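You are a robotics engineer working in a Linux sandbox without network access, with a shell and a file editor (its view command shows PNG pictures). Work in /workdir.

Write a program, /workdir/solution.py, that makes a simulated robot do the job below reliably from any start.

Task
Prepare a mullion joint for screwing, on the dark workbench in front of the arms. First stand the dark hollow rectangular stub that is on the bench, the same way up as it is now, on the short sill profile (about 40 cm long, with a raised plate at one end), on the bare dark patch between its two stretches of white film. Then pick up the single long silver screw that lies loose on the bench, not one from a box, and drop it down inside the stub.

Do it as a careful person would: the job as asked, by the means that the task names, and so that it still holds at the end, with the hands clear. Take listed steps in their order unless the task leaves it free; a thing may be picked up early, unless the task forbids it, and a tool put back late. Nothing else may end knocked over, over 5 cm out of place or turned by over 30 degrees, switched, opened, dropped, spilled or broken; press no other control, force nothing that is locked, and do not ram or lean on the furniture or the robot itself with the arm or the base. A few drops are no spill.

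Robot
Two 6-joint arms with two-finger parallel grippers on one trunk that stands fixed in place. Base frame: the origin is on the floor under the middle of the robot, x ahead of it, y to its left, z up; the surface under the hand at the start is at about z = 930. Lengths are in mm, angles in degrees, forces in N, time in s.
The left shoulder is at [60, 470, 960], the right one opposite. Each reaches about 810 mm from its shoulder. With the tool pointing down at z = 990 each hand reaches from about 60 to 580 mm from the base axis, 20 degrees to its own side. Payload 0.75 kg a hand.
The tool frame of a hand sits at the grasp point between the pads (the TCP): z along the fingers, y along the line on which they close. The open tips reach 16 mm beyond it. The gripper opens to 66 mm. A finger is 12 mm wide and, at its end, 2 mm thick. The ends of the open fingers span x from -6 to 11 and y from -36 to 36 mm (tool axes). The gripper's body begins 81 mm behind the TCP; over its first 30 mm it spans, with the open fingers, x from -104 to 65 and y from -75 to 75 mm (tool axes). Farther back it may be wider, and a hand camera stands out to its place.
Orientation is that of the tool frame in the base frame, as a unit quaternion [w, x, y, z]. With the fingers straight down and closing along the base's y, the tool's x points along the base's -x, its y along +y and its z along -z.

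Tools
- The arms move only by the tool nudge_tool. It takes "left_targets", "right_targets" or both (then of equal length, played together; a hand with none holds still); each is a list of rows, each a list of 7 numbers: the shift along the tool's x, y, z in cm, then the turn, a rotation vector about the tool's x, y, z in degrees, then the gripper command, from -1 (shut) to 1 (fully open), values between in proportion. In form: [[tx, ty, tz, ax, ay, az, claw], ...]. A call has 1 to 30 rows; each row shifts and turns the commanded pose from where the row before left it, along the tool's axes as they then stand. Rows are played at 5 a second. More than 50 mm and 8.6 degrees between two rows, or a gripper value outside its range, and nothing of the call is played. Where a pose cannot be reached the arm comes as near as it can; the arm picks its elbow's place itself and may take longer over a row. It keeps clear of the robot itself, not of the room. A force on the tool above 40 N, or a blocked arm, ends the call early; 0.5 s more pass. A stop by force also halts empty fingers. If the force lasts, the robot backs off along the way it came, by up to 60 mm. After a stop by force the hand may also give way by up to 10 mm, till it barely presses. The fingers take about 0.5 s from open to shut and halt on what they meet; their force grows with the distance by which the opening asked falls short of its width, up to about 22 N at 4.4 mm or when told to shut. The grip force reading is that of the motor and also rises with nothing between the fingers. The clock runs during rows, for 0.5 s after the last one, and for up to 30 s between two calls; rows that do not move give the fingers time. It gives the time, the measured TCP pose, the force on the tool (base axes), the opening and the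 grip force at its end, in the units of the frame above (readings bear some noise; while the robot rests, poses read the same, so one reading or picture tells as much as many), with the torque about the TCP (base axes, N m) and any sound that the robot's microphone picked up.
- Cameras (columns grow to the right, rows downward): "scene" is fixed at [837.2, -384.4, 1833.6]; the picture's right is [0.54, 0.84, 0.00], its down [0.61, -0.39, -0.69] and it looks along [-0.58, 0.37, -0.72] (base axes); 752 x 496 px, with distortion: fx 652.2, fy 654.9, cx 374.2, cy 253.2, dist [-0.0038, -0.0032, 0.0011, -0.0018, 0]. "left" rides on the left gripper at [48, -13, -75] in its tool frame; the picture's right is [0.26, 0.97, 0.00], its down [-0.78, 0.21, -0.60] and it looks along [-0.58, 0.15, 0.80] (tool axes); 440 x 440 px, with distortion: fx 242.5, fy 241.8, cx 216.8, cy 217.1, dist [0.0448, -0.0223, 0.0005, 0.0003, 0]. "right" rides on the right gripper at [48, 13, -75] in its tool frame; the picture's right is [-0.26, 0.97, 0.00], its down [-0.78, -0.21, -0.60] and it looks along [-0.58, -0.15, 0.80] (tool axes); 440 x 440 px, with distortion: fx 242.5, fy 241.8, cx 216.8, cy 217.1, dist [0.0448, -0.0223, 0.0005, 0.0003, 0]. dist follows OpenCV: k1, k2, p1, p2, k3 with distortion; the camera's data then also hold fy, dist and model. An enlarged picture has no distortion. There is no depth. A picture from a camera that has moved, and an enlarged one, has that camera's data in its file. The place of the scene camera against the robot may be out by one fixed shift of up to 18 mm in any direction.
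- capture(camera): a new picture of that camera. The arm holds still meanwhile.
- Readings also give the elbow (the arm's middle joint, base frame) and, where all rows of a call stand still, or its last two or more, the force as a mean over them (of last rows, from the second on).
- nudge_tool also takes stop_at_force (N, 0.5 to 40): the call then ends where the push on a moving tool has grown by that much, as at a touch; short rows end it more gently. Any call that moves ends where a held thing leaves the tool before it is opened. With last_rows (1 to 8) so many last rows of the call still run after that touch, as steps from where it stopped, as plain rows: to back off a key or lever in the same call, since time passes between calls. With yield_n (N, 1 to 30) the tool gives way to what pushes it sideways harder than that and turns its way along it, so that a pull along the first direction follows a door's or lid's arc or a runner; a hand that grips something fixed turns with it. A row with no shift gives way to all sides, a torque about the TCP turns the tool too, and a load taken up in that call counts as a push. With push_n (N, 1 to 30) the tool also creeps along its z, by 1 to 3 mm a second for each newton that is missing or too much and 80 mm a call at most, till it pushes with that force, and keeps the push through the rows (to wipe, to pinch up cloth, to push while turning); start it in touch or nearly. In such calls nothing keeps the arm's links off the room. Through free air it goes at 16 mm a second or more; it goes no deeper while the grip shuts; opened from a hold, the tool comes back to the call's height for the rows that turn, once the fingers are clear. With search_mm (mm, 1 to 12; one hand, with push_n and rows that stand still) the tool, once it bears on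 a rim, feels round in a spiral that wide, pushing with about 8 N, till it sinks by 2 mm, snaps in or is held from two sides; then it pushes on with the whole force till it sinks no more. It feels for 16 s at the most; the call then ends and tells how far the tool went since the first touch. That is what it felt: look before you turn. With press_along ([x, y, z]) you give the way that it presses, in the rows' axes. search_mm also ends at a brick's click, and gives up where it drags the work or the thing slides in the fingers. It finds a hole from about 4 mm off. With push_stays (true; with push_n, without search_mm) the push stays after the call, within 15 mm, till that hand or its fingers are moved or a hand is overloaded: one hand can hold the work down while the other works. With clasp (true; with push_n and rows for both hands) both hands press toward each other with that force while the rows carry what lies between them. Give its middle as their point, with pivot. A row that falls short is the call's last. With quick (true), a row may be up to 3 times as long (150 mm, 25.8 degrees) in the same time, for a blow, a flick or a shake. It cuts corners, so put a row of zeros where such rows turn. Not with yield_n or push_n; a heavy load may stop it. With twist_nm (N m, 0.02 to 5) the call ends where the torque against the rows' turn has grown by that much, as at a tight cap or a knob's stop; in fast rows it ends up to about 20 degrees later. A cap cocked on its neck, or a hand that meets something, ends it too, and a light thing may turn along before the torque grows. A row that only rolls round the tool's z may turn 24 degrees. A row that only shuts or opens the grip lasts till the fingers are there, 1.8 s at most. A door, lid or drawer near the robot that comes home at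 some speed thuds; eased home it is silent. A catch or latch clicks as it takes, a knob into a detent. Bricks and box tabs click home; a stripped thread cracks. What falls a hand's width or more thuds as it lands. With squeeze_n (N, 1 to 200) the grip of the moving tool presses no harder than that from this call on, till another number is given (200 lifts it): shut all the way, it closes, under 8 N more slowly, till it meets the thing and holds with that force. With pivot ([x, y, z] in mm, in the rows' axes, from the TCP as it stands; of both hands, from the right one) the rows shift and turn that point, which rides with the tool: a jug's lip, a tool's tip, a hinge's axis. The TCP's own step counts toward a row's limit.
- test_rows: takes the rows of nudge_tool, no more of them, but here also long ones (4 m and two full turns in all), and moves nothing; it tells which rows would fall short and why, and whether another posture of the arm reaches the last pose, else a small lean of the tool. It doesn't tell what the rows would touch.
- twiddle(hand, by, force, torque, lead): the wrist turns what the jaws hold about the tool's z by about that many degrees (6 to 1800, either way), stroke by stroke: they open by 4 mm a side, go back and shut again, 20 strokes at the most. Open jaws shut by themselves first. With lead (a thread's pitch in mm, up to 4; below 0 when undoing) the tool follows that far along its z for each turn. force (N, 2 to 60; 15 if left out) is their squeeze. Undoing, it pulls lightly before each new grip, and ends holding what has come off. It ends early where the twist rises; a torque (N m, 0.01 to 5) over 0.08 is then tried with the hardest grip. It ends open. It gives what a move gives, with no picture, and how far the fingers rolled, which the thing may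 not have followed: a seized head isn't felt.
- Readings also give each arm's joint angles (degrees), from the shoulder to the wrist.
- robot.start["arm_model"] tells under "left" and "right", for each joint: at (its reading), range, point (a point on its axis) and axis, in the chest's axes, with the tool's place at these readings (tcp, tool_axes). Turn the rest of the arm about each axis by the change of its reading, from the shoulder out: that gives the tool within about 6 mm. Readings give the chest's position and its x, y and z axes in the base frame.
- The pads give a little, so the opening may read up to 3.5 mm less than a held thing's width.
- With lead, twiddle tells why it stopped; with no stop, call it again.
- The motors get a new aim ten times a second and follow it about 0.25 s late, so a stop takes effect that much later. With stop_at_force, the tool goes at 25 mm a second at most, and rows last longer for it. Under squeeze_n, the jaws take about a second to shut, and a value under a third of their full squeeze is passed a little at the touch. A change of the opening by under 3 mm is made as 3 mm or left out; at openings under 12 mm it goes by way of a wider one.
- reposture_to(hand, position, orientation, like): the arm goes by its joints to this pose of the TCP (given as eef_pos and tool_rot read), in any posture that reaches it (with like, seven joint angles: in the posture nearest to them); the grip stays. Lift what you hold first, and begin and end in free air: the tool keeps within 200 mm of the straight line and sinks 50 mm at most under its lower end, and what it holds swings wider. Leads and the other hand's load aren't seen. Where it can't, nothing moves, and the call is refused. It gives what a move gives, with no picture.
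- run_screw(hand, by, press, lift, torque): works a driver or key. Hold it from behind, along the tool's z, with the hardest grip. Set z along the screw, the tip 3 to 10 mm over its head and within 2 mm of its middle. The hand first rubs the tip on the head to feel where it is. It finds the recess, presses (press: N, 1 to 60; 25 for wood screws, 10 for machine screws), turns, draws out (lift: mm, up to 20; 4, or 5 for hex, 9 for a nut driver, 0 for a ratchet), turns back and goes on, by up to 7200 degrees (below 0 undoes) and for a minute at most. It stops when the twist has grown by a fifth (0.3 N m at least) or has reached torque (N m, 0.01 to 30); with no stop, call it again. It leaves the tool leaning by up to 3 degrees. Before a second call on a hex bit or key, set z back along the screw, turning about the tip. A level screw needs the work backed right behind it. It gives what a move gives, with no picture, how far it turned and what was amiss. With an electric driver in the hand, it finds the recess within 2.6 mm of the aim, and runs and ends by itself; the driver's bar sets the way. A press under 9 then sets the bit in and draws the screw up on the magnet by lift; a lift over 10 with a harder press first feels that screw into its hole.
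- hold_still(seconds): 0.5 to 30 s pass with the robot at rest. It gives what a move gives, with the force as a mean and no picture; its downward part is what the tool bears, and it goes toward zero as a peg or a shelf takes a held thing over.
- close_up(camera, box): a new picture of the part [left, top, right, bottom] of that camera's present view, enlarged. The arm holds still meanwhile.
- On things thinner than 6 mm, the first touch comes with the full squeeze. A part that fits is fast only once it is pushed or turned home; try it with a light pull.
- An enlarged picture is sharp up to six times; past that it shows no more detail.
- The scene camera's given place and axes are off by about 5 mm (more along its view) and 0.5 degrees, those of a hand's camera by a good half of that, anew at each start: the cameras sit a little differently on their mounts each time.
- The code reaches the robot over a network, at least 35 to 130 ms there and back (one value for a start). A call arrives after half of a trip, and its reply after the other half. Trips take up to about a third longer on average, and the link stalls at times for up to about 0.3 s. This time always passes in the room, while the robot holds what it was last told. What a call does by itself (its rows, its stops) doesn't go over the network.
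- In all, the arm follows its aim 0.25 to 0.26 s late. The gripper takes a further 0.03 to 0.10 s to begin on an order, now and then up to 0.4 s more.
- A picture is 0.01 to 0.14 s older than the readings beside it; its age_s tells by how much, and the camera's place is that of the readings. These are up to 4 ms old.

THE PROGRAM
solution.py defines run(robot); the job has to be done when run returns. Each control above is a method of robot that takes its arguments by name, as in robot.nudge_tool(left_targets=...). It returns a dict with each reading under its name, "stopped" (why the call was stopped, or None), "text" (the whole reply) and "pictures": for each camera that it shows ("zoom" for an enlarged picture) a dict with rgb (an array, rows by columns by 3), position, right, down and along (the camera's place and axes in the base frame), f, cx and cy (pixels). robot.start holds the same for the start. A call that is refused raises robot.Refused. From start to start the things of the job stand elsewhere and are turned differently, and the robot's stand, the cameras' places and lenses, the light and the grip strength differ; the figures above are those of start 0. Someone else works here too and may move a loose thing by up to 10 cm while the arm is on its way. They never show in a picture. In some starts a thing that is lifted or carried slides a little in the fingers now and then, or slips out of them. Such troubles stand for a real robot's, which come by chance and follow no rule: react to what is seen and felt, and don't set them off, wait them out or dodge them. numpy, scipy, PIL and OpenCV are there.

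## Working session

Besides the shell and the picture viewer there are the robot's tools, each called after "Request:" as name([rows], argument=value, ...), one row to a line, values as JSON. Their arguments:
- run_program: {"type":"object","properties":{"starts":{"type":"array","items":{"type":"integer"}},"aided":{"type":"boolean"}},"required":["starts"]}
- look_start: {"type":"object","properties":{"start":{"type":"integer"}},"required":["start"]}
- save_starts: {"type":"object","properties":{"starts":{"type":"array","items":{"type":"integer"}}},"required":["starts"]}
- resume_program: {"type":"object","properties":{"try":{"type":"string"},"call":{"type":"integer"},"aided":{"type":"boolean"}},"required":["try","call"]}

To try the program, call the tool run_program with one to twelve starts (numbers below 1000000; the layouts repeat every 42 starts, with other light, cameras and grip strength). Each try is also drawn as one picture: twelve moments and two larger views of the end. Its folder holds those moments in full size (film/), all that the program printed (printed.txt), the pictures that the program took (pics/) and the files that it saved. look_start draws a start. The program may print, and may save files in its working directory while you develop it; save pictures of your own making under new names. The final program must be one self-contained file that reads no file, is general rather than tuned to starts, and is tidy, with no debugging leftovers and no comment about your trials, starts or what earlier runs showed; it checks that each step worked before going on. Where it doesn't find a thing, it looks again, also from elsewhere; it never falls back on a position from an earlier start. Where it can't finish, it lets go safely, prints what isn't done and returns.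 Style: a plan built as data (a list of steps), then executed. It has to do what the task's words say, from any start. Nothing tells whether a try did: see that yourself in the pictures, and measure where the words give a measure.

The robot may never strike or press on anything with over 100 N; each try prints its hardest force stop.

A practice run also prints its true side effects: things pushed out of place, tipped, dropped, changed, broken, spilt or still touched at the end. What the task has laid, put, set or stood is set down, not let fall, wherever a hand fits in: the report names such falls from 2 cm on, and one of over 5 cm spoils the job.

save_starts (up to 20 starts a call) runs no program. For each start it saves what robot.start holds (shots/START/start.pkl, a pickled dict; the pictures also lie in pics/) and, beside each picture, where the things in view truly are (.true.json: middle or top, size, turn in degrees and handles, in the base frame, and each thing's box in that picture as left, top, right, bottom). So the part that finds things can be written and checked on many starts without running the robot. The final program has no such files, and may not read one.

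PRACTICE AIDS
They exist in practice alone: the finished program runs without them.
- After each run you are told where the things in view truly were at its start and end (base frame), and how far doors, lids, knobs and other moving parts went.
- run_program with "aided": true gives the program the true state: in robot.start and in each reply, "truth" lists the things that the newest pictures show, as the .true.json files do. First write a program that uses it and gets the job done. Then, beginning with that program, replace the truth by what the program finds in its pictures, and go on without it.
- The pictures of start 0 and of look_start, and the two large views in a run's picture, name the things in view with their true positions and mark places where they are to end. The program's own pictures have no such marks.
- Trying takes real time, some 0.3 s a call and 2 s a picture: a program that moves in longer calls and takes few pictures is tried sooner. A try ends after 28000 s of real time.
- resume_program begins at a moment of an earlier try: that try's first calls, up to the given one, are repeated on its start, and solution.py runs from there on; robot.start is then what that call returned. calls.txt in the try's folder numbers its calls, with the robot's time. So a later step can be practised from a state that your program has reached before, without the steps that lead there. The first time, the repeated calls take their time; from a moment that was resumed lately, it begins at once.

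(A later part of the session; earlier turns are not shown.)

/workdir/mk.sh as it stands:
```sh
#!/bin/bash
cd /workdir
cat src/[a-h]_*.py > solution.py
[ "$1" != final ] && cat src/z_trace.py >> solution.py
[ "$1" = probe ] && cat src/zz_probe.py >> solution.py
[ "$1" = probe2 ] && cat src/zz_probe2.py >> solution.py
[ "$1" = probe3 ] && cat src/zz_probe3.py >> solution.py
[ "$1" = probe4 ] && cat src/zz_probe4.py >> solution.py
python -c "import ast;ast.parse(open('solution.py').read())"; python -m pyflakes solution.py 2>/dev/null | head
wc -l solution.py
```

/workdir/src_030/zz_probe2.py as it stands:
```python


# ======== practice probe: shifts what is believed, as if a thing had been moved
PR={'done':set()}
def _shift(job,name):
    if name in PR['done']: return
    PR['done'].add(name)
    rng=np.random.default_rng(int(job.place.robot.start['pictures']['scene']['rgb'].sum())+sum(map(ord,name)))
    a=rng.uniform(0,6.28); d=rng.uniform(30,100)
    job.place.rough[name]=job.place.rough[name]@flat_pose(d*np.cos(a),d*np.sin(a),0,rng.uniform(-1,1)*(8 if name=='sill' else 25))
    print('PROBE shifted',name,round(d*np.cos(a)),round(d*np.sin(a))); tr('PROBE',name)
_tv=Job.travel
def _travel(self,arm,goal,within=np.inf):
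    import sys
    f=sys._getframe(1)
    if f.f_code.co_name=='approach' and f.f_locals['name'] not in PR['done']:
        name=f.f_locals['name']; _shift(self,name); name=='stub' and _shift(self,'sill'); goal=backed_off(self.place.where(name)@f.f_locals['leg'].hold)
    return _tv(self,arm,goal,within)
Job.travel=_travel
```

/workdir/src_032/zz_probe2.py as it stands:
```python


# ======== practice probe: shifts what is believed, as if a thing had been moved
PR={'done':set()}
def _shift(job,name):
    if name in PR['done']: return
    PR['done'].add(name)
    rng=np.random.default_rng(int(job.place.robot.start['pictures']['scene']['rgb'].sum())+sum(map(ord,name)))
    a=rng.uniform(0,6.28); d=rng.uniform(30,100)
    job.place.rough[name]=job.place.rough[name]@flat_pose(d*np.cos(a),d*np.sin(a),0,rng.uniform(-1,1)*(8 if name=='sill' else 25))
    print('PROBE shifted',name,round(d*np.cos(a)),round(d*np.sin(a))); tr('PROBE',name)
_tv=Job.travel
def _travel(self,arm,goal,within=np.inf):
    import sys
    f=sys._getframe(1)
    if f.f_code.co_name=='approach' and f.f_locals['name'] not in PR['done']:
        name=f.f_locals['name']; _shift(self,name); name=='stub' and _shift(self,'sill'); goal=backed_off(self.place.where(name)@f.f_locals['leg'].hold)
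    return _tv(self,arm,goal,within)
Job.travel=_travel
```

```bash
cd /workdir && cat src/f_world.py src/g_plan.py
```

```text
# ---------------------------------------------------------------- keeping track of the things


class Workplace:
    """The arms, the cameras, and where the things were last seen."""

    def __init__(self, robot):
        self.robot, self.belief = robot, Belief()
        self.arms = {side: Arm(robot, side, self.belief) for side in ("left", "right")}
        self.finger_pictures = {side: [] for side in self.arms}
        self.known, self.rough = set(), {}

    def floor_at(self, point):
        """The height of the bench, or of the sill where that lies under the point."""
        if "sill" in self.known:
            on_top = apply(inverse(self.where("sill")), [(point[0], point[1], SILL_TOP - 1)])
            if box_distance(on_top, *SILL_BOX)[0] < 0:
                return SILL_TOP
        return BENCH

    def where(self, name, parts=None):
        return self.rough[name] @ motion((parts or self.belief.parts()).get(name, np.zeros(6)))

    def near_side(self):
        """A frame on the bench under the patch, with x along the sill and y toward the robot."""
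        sill = raised(self.where("sill"), BENCH - SILL_TOP)
        return sill @ flat_pose(0, 0, 0, 0 if inverse(sill)[1, 3] > 0 else 180)

    def expect(self, name, where, spread=Belief.LEVEL):
        """Notes roughly where a thing now is."""
        if name in STUB_STATES:
            self.known -= STUB_STATES
        self.known.add(name)
        self.rough[name] = where
        if name in self.belief.slots:
            self.belief.forget(name, spread)

    def expect_best(self, name, found):
        """Notes the best of some (score, pose) entries; tells whether there was one."""
        if found:
            self.expect(name, max(found, key=lambda entry: entry[0])[1])
        return bool(found)

    def is_as_before(self, name, poses):
        """Whether one of the poses is about the one at which the thing was last seen."""
        changes = [gap(self.where(name), where) for where in poses if name in self.known]
        return any(length(change[:3]) < 35 and length(change[3:]) < 10 for change in changes)

    def clearance(self, tools, points):
        """For each tool pose, how near points that ride with the tool come to the sill and the stub."""
        least = apply(tools, HAND_BODY)[..., 2].min(axis=-1) - BENCH
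        if "sill" in self.known:
            local = apply(inverse(self.where("sill")) @ tools, points)
            apart = np.minimum(box_distance(local, *SILL_BOX), box_distance(local, *PLATE_BOX))
            least = np.minimum(least, apart.min(axis=-1))
        if "stub" in self.known:
            local = apply(inverse(self.where("stub")) @ tools, points)
            apart = np.maximum(box_distance(local, *STUB_BOX), -box_distance(local, *BORE_BOX))
            least = np.minimum(least, apart.min(axis=-1))
        if "fallen stub" in self.known:
            local = apply(inverse(self.where("fallen stub")) @ tools, points)
            least = np.minimum(least, box_distance(local, *FALLEN_BOX).min(axis=-1))
        return least

    def camera(self, view, parts=None):
        """Where a view was truly taken from."""
        parts = parts or self.belief.parts()
        if view.camera == "scene":
            return view.told @ motion(parts["scene"])
        arm = self.arms[view.camera]
        return arm.tool(view.told @ inverse(arm.mount), parts) @ pose(parts[arm.side][6:]) @ arm.mount

    def unhidden(self, view, *things):
        """The view from its best known pose, without the hands and the named things."""
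        view.pose = self.camera(view)
        shapes = []
        for arm in self.arms.values():
            if view.camera == arm.side:
                shapes += [apply(arm.tool(), finger_points(arm.opening, side, 1)) for side in (1, -1)]
            else:
                shapes.append(apply(arm.tool(), np.vstack([arm.points(), (0, 0, -230)])))
        for thing, frame, box in (("sill", "sill", SILL_BOX), ("plate", "sill", PLATE_BOX), ("stub", "stub", STUB_BOX)):
            if thing in things and frame in self.known:
                shapes.append(apply(self.where(frame), box_points(*box)))
        return view.without(shapes)

    def calibrate_mount(self, view):
        """Finds a hand camera's shift from the open fingers in the mean of its pictures."""
        arm, pictures = self.arms[view.camera], self.finger_pictures[view.camera]
        if arm.opening < WIDE_OPEN - 1:
            return
        pictures.append(40 * np.log(np.maximum(view.gray, 0) + 10))
        view = copy(view)
        view.pose, view.gray = arm.mount, np.mean(pictures, axis=0)
        shift = 4 * FINGER_EDGES.fit(view, lambda numbers: pose(-4 * numbers), np.zeros(3), 24)
        if agreement(FINGER_EDGES.sighting(view, pose(-shift), 6)) > 0.85:
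            self.belief.learn(lambda parts: parts[arm.side][6:] - shift - (0, 0, 1.1), 0.5 ** 2 * np.eye(3))

    def best_sighting(self, view, outline, guesses, convinces, spread=(10, 10, 1.5, 0.5, 0.5, 4)):
        """The best convincing sighting near any of the guesses that are in view, or None."""
        sightings = []
        for guess in guesses:
            if view.sees(apply(guess, outline.points)).mean() > 0.15:
                doubt = self.belief.doubt(
                    lambda parts: gap(guess, view.pose @ inverse(self.camera(view, parts)) @ guess))
                sightings.append(outline.sight(view, guess, doubt + np.diag(spread) ** 2))
        return max(filter(convinces, sightings), key=support, default=None)

    def record(self, view, name, sighting, may_have_moved):
        """Takes in a sighting: of the thing where it was, else standing elsewhere, else tipped."""
        def misfit(parts):
            return gap(sighting.relative, inverse(self.camera(view, parts)) @ self.where(name, parts))

        if name in self.known and self.belief.learn(misfit, sighting.noise):
            return True
        if not may_have_moved:
            return False
        seen = view.pose @ sighting.relative
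        top = SILL_TOP if name == "sill" else self.floor_at(seen[:2, 3]) + STUB_HEIGHT
        cases = [(flat_pose(*seen[:2, 3], top, yaw_of(seen)), Belief.LEVEL)]
        if name == "stub" and shows_rim_squarely(sighting):
            cases.append((seen, Belief.TIPPED))
        for case in cases:
            self.expect(name, *case)
            if self.belief.learn(misfit, sighting.noise):
                return True
        self.known.discard(name)
        return False

    def spot_sill(self, view, area=None):
        """Looks for the sill where it is expected, or in an area; tells whether it was seen."""
        view = self.unhidden(view, "plate", "stub")
        if not area:
            guesses, convinces = [self.where("sill")], shows_film
        elif "sill" in self.rough:
            guesses = [guess for guess in sill_guesses(view, area, SILL_TOP)
                       if abs(wrap(yaw_of(guess) - yaw_of(self.where("sill")))) < 60]
            convinces = shows_two_ends
        else:
            guesses, convinces = sill_guesses(view, area, SILL_TOP), shows_patch
        sighting = self.best_sighting(view, FILM, guesses, convinces)
        if not sighting:
            return False
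        recorded = self.record(view, "sill", sighting, bool(area) or shows_patch(sighting))
        if view.camera in self.arms:
            self.note_fit(self.arms[view.camera], recorded)
        return recorded and bool(film_ends_in(sighting))

    def note_fit(self, arm, fits):
        """Where a hand's sightings of the sill keep clashing with what is known, both are measured anew."""
        arm.clashes = 0 if fits else arm.clashes + 1
        if arm.clashes == 2:
            arm.clashes, arm.surveyed = 0, False
            self.belief.forget(arm.side, Belief.ARM)
            self.known.discard("sill")
            raise Setback(f"the {arm.side} hand does not see the sill where it was")

    def spot_stub(self, view, area=None):
        """Looks for the stub's cut face where it is expected, or in an area; tells whether it was seen."""
        view = self.unhidden(view)
        guesses = [guess for floor in (BENCH, SILL_TOP) for guess in stub_guesses(view, area, floor + STUB_HEIGHT)
                   if self.floor_at(guess[:2, 3]) == floor] if area else [self.where("stub")]
        sighting = self.best_sighting(view, RIM, both_ways(guesses), shows_rim if area else shows_most_of_rim)
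        if area and not sighting and "sill" in self.known:
            guesses = leaning_stub_guesses(view, self.near_side())
            sighting = self.best_sighting(view, RIM, both_ways(guesses), shows_rim_squarely, (6, 6, 10, 8, 8, 5))
        if not (sighting and self.record(view, "stub", sighting, shows_rim(sighting))):
            return False
        if shows_foot(view, sighting):
            self.expect("fallen stub", self.where("stub"))
        return True

    def spot_fallen_stub(self, view, area):
        """Looks for the stub on its side; where it was seen before, the mark alone will do."""
        found = [(score, where) for score, where in fallen_stubs_in(self.unhidden(view), area)
                 if score > 0.3 or self.is_as_before("fallen stub", [where])]
        return self.expect_best("fallen stub", found)

    def search_stub(self, view, area):
        return self.spot_stub(view, area) or self.spot_fallen_stub(view, area)

    def study(self, view):
        """Learns from a whole picture; returns the things that it shows where they were expected."""
        if view.camera in self.arms:
            self.calibrate_mount(view)
        return {name for name, spot in (("stub", self.spot_stub), ("sill", self.spot_sill))
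                if name in self.known and spot(view)}

    def capture(self, camera):
        return View(camera, self.robot.capture(camera=camera)["pictures"][camera])

    def close_up(self, view, point, radius):
        """An enlarged picture of what lies round a point in that view, or None if it is not in it."""
        view.pose = self.camera(view)
        pixels = view.project(box_points(point - (radius, radius, 0), point + (radius, radius, 1)))
        size = view.gray.shape[::-1]
        low, high = np.clip(pixels.min(axis=0), 0, size), np.clip(pixels.max(axis=0), 0, size)
        if min(high - low) < 30:
            return None
        reply = self.robot.close_up(camera=view.camera, box=[int(edge) for edge in (*low, *high)])
        return View(view.camera, reply["pictures"]["zoom"])

    def screws_near(self, view, point, radius):
        """(score, pose) of what looks like the screw on the bench in a close-up round a point."""
        view = self.close_up(view, np.array([point[0], point[1], BENCH]), radius)
        if view is None:
            return []
        frame = self.near_side()
        view = self.unhidden(view, "sill", "plate", "stub").within(frame)
        area = area_round(apply(inverse(frame), [point])[0], radius + 40)
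        found = screws_in(view, np.clip(area, NEAR_BENCH[:2] * 2, NEAR_BENCH[2:] * 2), SCREW_LEVEL)
        return [(score, frame @ where) for score, where in found
                if score > (0.35 if self.is_as_before("screw", both_ways([frame @ where])) else 0.55)]


# ---------------------------------------------------------------- choosing grasps and routes

# A set of tool poses in a thing's frame, each with the opening to come in with and a cost.
Holds = namedtuple("Holds", "poses openings costs")
# One carry: the hand's pose in the thing's frame, and where the thing is set down in the sill's
# frame; the screw's last carry has no such end.
Leg = namedtuple("Leg", "cost arm hold opening end")


def holds(entries):
    return Holds(*map(np.array, zip(*entries)))


def fingertips_at(point, yaw, lean):
    """The tool pose that has the lowest corner of the fingertips at a point."""
    return pose(point, facing(yaw, lean)) @ pose((-FINGER[0, 2], 0, -FINGER[0, 0]))


HOLDS = {
    "stub": holds(
        (flat_pose(0, 0, 0, flip) @ pose((-offset, 0, -depth), facing(0, lean)), WIDE_OPEN,
         (lean / 30) ** 2 + (offset / 14) ** 2 + (22 - depth) / 5)
        for flip, lean, offset, depth in product((0, 180), range(0, 56, 5), (0, 10, 20, 30), (22, 12))),
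    "fallen stub": holds(
        (flat_pose(0, 0, 0, flip) @ pose((0, 0, -12), facing(0, lean)), WIDE_OPEN, (lean / 30) ** 2)
        for flip, lean in product((0, 180), range(0, 46, 15))),
    # Leaning fingers that come in much askew ride up over the screw as they shut.
    "screw": holds(
        (motion((0, side, 0, roll, 0, 0)) @ flat_pose(0, 0, 0, flip + skew)
         @ fingertips_at((-4, 0, -SCREW_LEVEL), 0, lean), opening,
         (lean / 20) ** 2 + (skew / 9) ** 2 + (roll / 5) ** 2 + 8 / (opening / 2 - abs(side)))
        for flip, skew, lean, (opening, side, roll) in product(
            (0, 180), range(-12, 13, 6), range(0, 51, 10),
            ((28, 0, 0), (18, 0, 0), (18, 3, 0), (18, -3, 0), (18, 0, 8), (18, 0, -8), (12, 0, 0)))),
}

# Where the fingers may let the screw go, in the stub's frame.
DROPS = holds(
    (flat_pose(0, 0, 0, flip) @ fingertips_at((along, 0, -depth), skew, lean), 13,
     (lean / 45) ** 2 + (skew / 12) ** 2 + (28 - depth) / 8 + (along / 20) ** 2)
    for flip, skew, lean, depth, along in product(
        (0, 180), (0, -10, 10, -20, 20), range(0, 71, 10), (28, 18, 8, -4), (-15, -4, 8)))

# Where the hand may go to look into the stub, in a frame on it that faces away from the shoulder.
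PEEKS = holds((pose((-back, 0, 70), facing(0, lean)) @ flat_pose(0, 0, 0, spin), WIDE_OPEN, abs(spin) / 45)
              for back, lean, spin in product(range(0, 61, 20), range(0, 61, 10), (0, 90, -90)))

# Where the stub may stand, in the sill's frame: across it, and squarely if that can be reached.
SEATS = holds((flat_pose(-5, 0, STUB_HEIGHT, across + skew), 0, (skew / 9) ** 2)
              for across, skew in product((90, -90), range(-25, 26, 5)))
SEAT_TOLERANCE = 8.0
# A fallen stub on a long edge and well past the point of balance, in the frame that it settles in.
ON_EDGE = pose((0, -STUB_WIDTH / 2, -STUB_HEIGHT), turn((-57, 0, 0))) @ pose((0, -STUB_HEIGHT / 2, STUB_WIDTH))
# How far the lower finger is then drawn out sideways, since the stub is dragged along a little.
PULL_OUT = 65.0
# The cost of setting a thing down on the way, and of using a hand for each pick that it just missed.
DETOUR_COST, MISS_COST = 8.0, 8.0


def strain(arm, tools):
    return np.maximum(arm.strain(tools), arm.strain(backed_off(tools)))


def effort(place, arm, frame, options, load=Arm.NO_LOAD):
    """For each of the options in that frame, its cost with reach and room; infinite if it has none."""
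    tools = frame @ options.poses
    costs = options.costs + strain(arm, tools)
    for opening in set(options.openings):
        chosen = np.isfinite(costs) & (options.openings == opening)
        if chosen.any():
            points = np.vstack([hand_points(opening), load])
            room = np.min([place.clearance(backed_off(tools[chosen], share), points) for share in (0, 0.25)], axis=0)
            costs[chosen] += np.where(room > 1, 16 / np.maximum(room, 1), np.inf)
    return costs


def finish(place, name, arm):
    """For each hold: the cost of ending the thing's carry with it, and the thing's pose there."""
    count = len(HOLDS[name].costs)
    if name == "screw":
        return np.full(count, effort(place, arm, place.where("stub"), DROPS).min()), [None] * count
    seats = place.where("sill") @ SEATS.poses
    costs = SEATS.costs[:, None] + strain(arm, seats[:, None] @ HOLDS[name].poses)
    return costs.min(axis=0), SEATS.poses[costs.argmin(axis=0)]


def free_spots(place, name):
    """Poses for a thing on the bench, along the robot's side of the sill and clear of the other."""
    other, height = ("screw", STUB_HEIGHT) if name == "stub" else ("stub", SCREW_LEVEL)
    spots = place.near_side() @ np.array([
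        flat_pose(x, y, height, yaw) for x, y, yaw in product(range(-300, 301, 50), (160, 205), range(0, 360, 30))])
    if other in place.known:
        spots = spots[length(spots[:, :2, 3] - place.where(other)[:2, 3], axis=1) > 125]
    return spots


def next_leg(place, name):
    """The easiest carry to a thing's goal, or to a spot on the bench from which that is easier."""
    options, start = HOLDS[name], place.where(name)
    arms = list(place.arms.values())
    picks = np.array([effort(place, arm, start, options) + MISS_COST * arm.misses
                      + length(arm.tool()[:3, 3] - start[:3, 3]) / 250 for arm in arms])

    def by_way_of(spots, costs):
        costs = costs + picks[:, None] + length(spots[:, :2, 3] - start[:2, 3], axis=1)[:, None] / 100
        who, spot, hold = np.unravel_index(np.argmin(costs), costs.shape)
        return Leg(costs[who, spot, hold], arms[who], options.poses[hold], options.openings[hold],
                   inverse(place.where("sill")) @ spots[spot])

    if name == "fallen stub":
        spots = free_spots(place, "stub")
        there = [[[effort(place, arm, spot @ pose((0, out, 0)) @ ON_EDGE, options) for spot in spots] for arm in arms]
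                 for out in (0, PULL_OUT)]
        leg = by_way_of(spots @ ON_EDGE, np.max(there, axis=0))
    else:
        finishes, ends = zip(*(finish(place, name, arm) for arm in arms))
        costs = picks + finishes
        who, hold = np.unravel_index(np.argmin(costs), costs.shape)
        leg = Leg(costs[who, hold], arms[who], options.poses[hold], options.openings[hold], ends[who][hold])
        if leg.cost > 2 * DETOUR_COST:
            spots = free_spots(place, name)
            there = np.array([strain(arm, spots[:, None] @ options.poses) for arm in arms])
            onward = (there + options.costs + np.array(finishes)[:, None]).min(axis=(0, 2))
            leg = min(leg, by_way_of(spots, there + onward[:, None] + DETOUR_COST), key=lambda each: each.cost)
    if not np.isfinite(leg.cost):
        place.known.discard(name)
        raise Setback(f"no hand can take the {name} to its goal from where it is")
    return leg


def viewpoint(arm, point):
    """The cost and the tool pose of a high view with the point in the clear part of the picture."""
    heading = arm.linkage.heading(point)
    costs, tools = map(np.array, zip(*(
        (lean / 20 + distance / 40, pose(point, facing(heading, lean)) @ pose((0, 0, -distance)))
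        for lean, distance in product(range(0, 61, 5), range(110, 321, 30)))))
    costs += arm.strain(tools) + 2 * arm.linkage.stretched(tools) + np.where(tools[:, 2, 3] > SILL_TOP + 105, 0, np.inf)
    return costs.min(), tools[costs.argmin()]


def bore_viewpoint(place, arm):
    """The tool pose with the best view of the floor inside the stub."""
    stub = place.where("stub")
    frame = flat_pose(*stub[:3, 3], arm.linkage.heading(stub[:3, 3]))
    hidden = np.array([~floor_in_sight(camera) for camera in inverse(stub) @ frame @ PEEKS.poses @ arm.mount])
    costs = effort(place, arm, frame, PEEKS) + 30 * hidden.mean(axis=(1, 2))
    if not np.isfinite(costs.min()):
        raise Setback("the hand cannot look into the stub")
    return frame @ PEEKS.poses[costs.argmin()]
```

```bash
cd /workdir && cat src/h_job.py
```

```text
# ---------------------------------------------------------------- the job

# Millimetres to a row of a fifth of a second.
BRISK, CAREFUL, SLOW = 30, 16, 7
ROOM = 18.0
# The readings of the opening that show a thing to be in the fingers.
GRIPS = {"stub": (STUB_WIDTH - 6, STUB_WIDTH + 4), "fallen stub": (STUB_HEIGHT - 10, STUB_WIDTH + 4),
         "screw": (0.8, 10.5)}
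# The room that a carried thing may take up, in its own frame.
LOADS = {"stub": box_points(np.subtract(STUB_BOX[0], (0, 0, MOST_SLIDE)), STUB_BOX[1], 14),
         "fallen stub": box_points(*FALLEN_BOX, 14), "screw": box_points(*SCREW_BOX, 14)}
LOOKOUTS = [(x, y, BENCH) for x in (400, 300, 550) for y in (150, -100, 380, -330)]


class Job:
    def __init__(self, robot):
        self.place = Workplace(robot)
        self.arms = self.place.arms.values()
        self.first_views = [View(*entry) for entry in robot.start["pictures"].items()]
        self.screw_searches = 0
        self.lookouts = LOOKOUTS
        self.carried = self.dropped_by = None
        self.stub_set_down = self.seen_inside = False

    # ------------------------------------------------------------ getting about

    def travel(self, arm, goal, within=np.inf):
        """Up, across and down to a pose, as low as leaves room over the sill and the stub."""
        for other in self.arms:
            if other is not arm:
                self.park(other)
        self.go_over(arm, goal, within)

    def go_over(self, arm, goal, within=np.inf):
        start, pace = arm.tool(), CAREFUL if len(arm.load) else BRISK
        for level in max(start[2, 3], goal[2, 3]) + np.arange(0, 150, 8):
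            first, second = raised(start, level - start[2, 3]), raised(goal, level - goal[2, 3])
            across = np.array(arm.path(first, second, pace))
            if (self.place.clearance(across, arm.points()).min() > ROOM
                    and arm.linkage.joints(across)[:, 4].min() > 14):
                break
        arm.move([*arm.path(start, first, CAREFUL), *across, *arm.path(across[-1], goal, CAREFUL)], within)

    def parking_pose(self, arm):
        return pose(arm.linkage.shoulder + (240, 0, 210), DOWN)

    def is_parked(self, arm):
        return length(gap(arm.tool(), self.parking_pose(arm))[:3]) < 70

    def park(self, arm):
        if not self.is_parked(arm):
            self.go_over(arm, self.parking_pose(arm))

    def clear_hands(self):
        for arm in self.arms:
            self.park(arm)

    def hands_are_clear(self):
        return all(map(self.is_parked, self.arms))

    # ------------------------------------------------------------ looking

    def look(self, arm):
        view = self.place.capture(arm.side)
        return view, self.place.study(view)

    def look_at(self, point, arms):
        """The view of a point from the arm that has the best one, or None if none gets there."""
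        cost, tool, arm = min(((*viewpoint(arm, point), arm) for arm in arms), key=lambda entry: entry[0])
        if not np.isfinite(cost):
            return None
        self.travel(arm, tool)
        return self.look(arm)[0]

    def survey(self, arm):
        """Lets an arm learn its errors from some views of the stub and the sill."""
        if not arm.surveyed:
            arm.surveyed = True
            points = [self.place.where(name)[:3, 3] for name in self.place.known & STUB_STATES]
            for point in (*points, *apply(self.place.where("sill"), [(-250, 0, 0), (0, 0, 0)])):
                self.look_at(point, [arm])

    def views_of_bench(self):
        """Views with the areas to search in them, from the cheapest on."""
        yield self.place.capture("scene"), WORK_AREA
        if not self.hands_are_clear():
            self.clear_hands()
            yield self.place.capture("scene"), WORK_AREA
        for point in self.lookouts:
            view = self.look_at(point, self.arms)
            if view:
                yield view, area_round(point, 330)

    def find_sill_and_stub(self):
        place = self.place
        for view, area in self.views_of_bench():
            if not place.known & STUB_STATES:
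                place.search_stub(view, area)
            if "sill" not in place.known:
                place.spot_sill(view, area)
            while self.first_views:
                place.study(self.first_views.pop())
            if self.sill_and_stub_are_found():
                return

    def sill_and_stub_are_found(self):
        return "sill" in self.place.known and bool(self.place.known & STUB_STATES)

    def check_sill(self):
        """Looks with the scene camera whether the sill has been moved."""
        view = self.place.capture("scene")
        if not self.place.spot_sill(view):
            self.place.spot_sill(view, WORK_AREA)

    def spot_screw(self, view, points, radius):
        found = [entry for point in points for entry in self.place.screws_near(view, point, radius)]
        return self.place.expect_best("screw", found)

    def find_screw(self):
        """Searches the robot's side of the sill; every other search does without the scene camera."""
        points = apply(self.place.near_side(), [(x, 160, 0) for x in range(-240, 241, 120)])
        self.screw_searches += 1
        if self.screw_searches % 2:
            self.clear_hands()
            if self.spot_screw(self.place.capture("scene"), points[::2], 140):
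                return
        for point in points:
            view = self.look_at(point, self.arms)
            if view and self.spot_screw(view, [point], 140):
                return

    def screw_is_found(self):
        return self.screw_is_dropped() or "screw" in self.place.known

    def confirm(self, arm, name):
        """Measures a thing anew from where the hand is; returns the view."""
        view, seen = self.look(arm)
        if "sill" not in seen:
            self.check_sill()
        point = self.place.where(name)[:3, 3]
        if name == "screw":
            found = self.spot_screw(view, [point], 45) or self.spot_screw(view, [point], 120)
        else:
            found = "stub" in seen or self.place.search_stub(view, area_round(point, 170))
        if not (found and name in self.place.known):
            self.place.known.discard(name)
            raise Setback(f"the {name} is not to be seen where it was")
        return view

    # ------------------------------------------------------------ handling

    def check_grip(self, arm, name):
        low, high = GRIPS[name]
        if not low < arm.opening < high:
            raise Setback(f"the {name} is not in the fingers")

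    def approach(self, name):
        """Brings a hand before the thing, sees it there, and returns the carry to make."""
        leg = next_leg(self.place, name)
        for _ in range(4):
            self.survey(leg.arm)
            self.travel(leg.arm, backed_off(self.place.where(name) @ leg.hold))
            self.confirm(leg.arm, name)
            leg = next_leg(self.place, name)
            rest = gap(leg.arm.tool(), backed_off(self.place.where(name) @ leg.hold))
            if length(rest[:3]) < 35 and length(rest[3:]) < 20:
                return leg
        raise Setback(f"the {name} does not stay where it is seen")

    def pick_up(self, name):
        """Takes the thing and lifts it a little; returns the carry with the hold as it came out."""
        leg = self.approach(name)
        arm, start = leg.arm, self.place.where(name)
        tool = start @ leg.hold
        arm.misses += 1
        arm.set_grip(leg.opening)
        arm.move_to(backed_off(tool, 0.75), CAREFUL, within=1.5)
        self.place.known.discard(name)
        if name == "screw":
            arm.move_to(arm.above(tool, 14), SLOW, within=1.5)
            if arm.touch_down(tool) > 9:
                raise Setback("the fingers stopped above the bench")
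        else:
            arm.move_to(tool, SLOW, within=2)
        arm.set_grip(0)
        self.check_grip(arm, name)
        hold = inverse(start) @ arm.tool()
        hold = pose(hold[:3, 3] * (1, 0, 1), facing(180 * round(angles_of(hold)[0] / 180), angles_of(hold)[1]))
        arm.load = apply(inverse(hold), LOADS[name])
        self.carried = name, leg._replace(hold=hold, end=inverse(self.place.where("sill")) @ start)
        arm.move_to(arm.above(arm.tool(), 22), SLOW)
        self.check_grip(arm, name)
        for each in self.arms:
            each.misses = 0
        return leg._replace(hold=hold)

    def let_go(self, arm, opening):
        """Opens the fingers and takes the hand away the way it came in."""
        arm.set_grip(opening)
        arm.load, self.carried = Arm.NO_LOAD, None
        arm.move_to(backed_off(arm.tool()), SLOW)
        arm.set_grip(WIDE_OPEN)

    def carry(self, name, leg):
        """Goes to the carry's end, and feels the way down from where even a thing that has slid hangs free."""
        tool = self.place.where("sill") @ leg.end @ leg.hold
        self.travel(leg.arm, leg.arm.above(tool, MOST_SLIDE + 12), within=2.5)
        self.check_grip(leg.arm, name)
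        leg.arm.touch_down(tool)

    def set_down(self, name, leg):
        self.carry(name, leg)
        self.let_go(leg.arm, leg.opening)
        self.place.expect(name, self.place.where("sill") @ leg.end)
        self.confirm(leg.arm, name)

    def roll_stub(self):
        """Stands the fallen stub on an edge and draws the fingers out, so that it settles a quarter turn on."""
        leg = self.pick_up("fallen stub")
        self.carry("fallen stub", leg)
        leg.arm.set_grip(WIDE_OPEN)
        settled = self.place.where("sill") @ leg.end @ inverse(ON_EDGE)
        self.lookouts = [settled[:3, 3], *LOOKOUTS]
        leg.arm.move_to(pose(PULL_OUT * settled[:3, 1]) @ leg.arm.tool(), CAREFUL)
        self.let_go(leg.arm, WIDE_OPEN)

    def stub_is_right_way_up(self):
        return "stub" in self.place.known

    def move_stub(self):
        if not self.screw_is_found():
            self.find_screw()
        self.stub_set_down, self.seen_inside, self.dropped_by = False, False, None
        self.set_down("stub", self.pick_up("stub"))
        self.stub_set_down = True

    def stub_is_seated(self):
        """Whether the stub was set down, and last seen upright amid the sill and wholly over the patch."""
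        if not (self.stub_set_down and {"sill", "stub"} <= self.place.known):
            return False
        stub = inverse(self.place.where("sill")) @ self.place.where("stub")
        corners = apply(stub, box_points(*STUB_BOX))
        return (np.abs(corners[:, 0]).max() < PATCH[0] and abs(stub[1, 3]) < SEAT_TOLERANCE
                and corners[:, 2].max() < STUB_HEIGHT + SEAT_TOLERANCE)

    def drop_pose(self, arm):
        costs = effort(self.place, arm, self.place.where("stub"), DROPS, arm.load)
        if not np.isfinite(costs.min()):
            raise Setback("the hand cannot bring the screw into the stub")
        return self.place.where("stub") @ DROPS.poses[costs.argmin()]

    def drop_screw(self, arm):
        self.travel(arm, backed_off(self.drop_pose(arm)))
        self.confirm(arm, "stub")
        if not self.stub_is_seated():
            raise Setback("the stub is no longer on the patch")
        tool = self.drop_pose(arm)
        self.travel(arm, backed_off(tool, 0.7), within=2)
        arm.move_to(tool, SLOW, within=2.5)
        self.check_grip(arm, "screw")
        self.let_go(arm, DROPS.openings[0])
        self.dropped_by = arm
        self.look_for_screw_inside(arm)

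    def move_screw(self):
        leg = self.pick_up("screw")
        if leg.end is None:
            self.drop_screw(leg.arm)
        else:
            self.set_down("screw", leg)

    def screw_is_dropped(self):
        return self.dropped_by is not None

    def look_for_screw_inside(self, arm):
        view = self.place.unhidden(self.confirm(arm, "stub"))
        self.seen_inside = shows_screw_inside(view.within(self.place.where("stub")))

    def look_into_stub(self):
        """Takes a better look; where the screw is not inside but on the bench, the drop counts as not made."""
        self.travel(self.dropped_by, bore_viewpoint(self.place, self.dropped_by))
        self.look_for_screw_inside(self.dropped_by)
        if not self.seen_inside:
            self.find_screw()
            if "screw" in self.place.known:
                self.dropped_by = None

    def screw_is_seen_inside(self):
        return self.seen_inside

    def recover(self):
        """Puts back what a hand still holds, and opens and lifts the hands."""
        if self.carried:
            name, leg = self.carried
            self.lookouts = [(*leg.arm.tool()[:2, 3], SILL_TOP), *LOOKOUTS]
            with suppress(Setback):
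                self.check_grip(leg.arm, name)
                self.set_down(name, leg)
        for arm in self.arms:
            if arm.tool()[2, 3] < SILL_TOP + 100 or arm.grip < WIDE_OPEN:
                with suppress(Setback):
                    self.let_go(arm, min(max(arm.opening + 12, arm.grip), WIDE_OPEN))


Step = namedtuple("Step", "goal act is_done tries")

PLAN = [
    Step("find the sill and the stub", Job.find_sill_and_stub, Job.sill_and_stub_are_found, 10),
    Step("have the stub the right way up", Job.roll_stub, Job.stub_is_right_way_up, 6),
    Step("stand the stub on the bare patch", Job.move_stub, Job.stub_is_seated, 8),
    Step("find the screw", Job.find_screw, Job.screw_is_found, 6),
    Step("drop the screw into the stub", Job.move_screw, Job.screw_is_dropped, 10),
    Step("see the screw lie inside the stub", Job.look_into_stub, Job.screw_is_seen_inside, 3),
    Step("take the hands clear", Job.clear_hands, Job.hands_are_clear, 3),
]


def run(robot):
    """Works at the first step that is not done, till all are or one has used up its tries."""
    job, tries = Job(robot), Counter()
    while True:
        left = [step for step in PLAN if not step.is_done(job)]
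        if not left or tries[left[0].goal] == left[0].tries:
            break
        step = left[0]
        tries[step.goal] += 1
        try:
            step.act(job)
        except (Setback, robot.Refused) as trouble:
            print(f"Trying to {step.goal}: {trouble}")
            job.recover()
    if left:
        with suppress(Setback, robot.Refused):
            job.clear_hands()
    for step in PLAN:
        print("Done:" if step.is_done(job) else "NOT DONE:", step.goal)
```

```bash
cd /workdir && ./mk.sh final && awk 'length > 120 {print FILENAME": "FNR}' solution.py; grep -nE "open\(|pickle|truth|savez|imwrite|TODO|debug" solution.py; cp solution.py final_v1.py
```

```text
1503 solution.py
```

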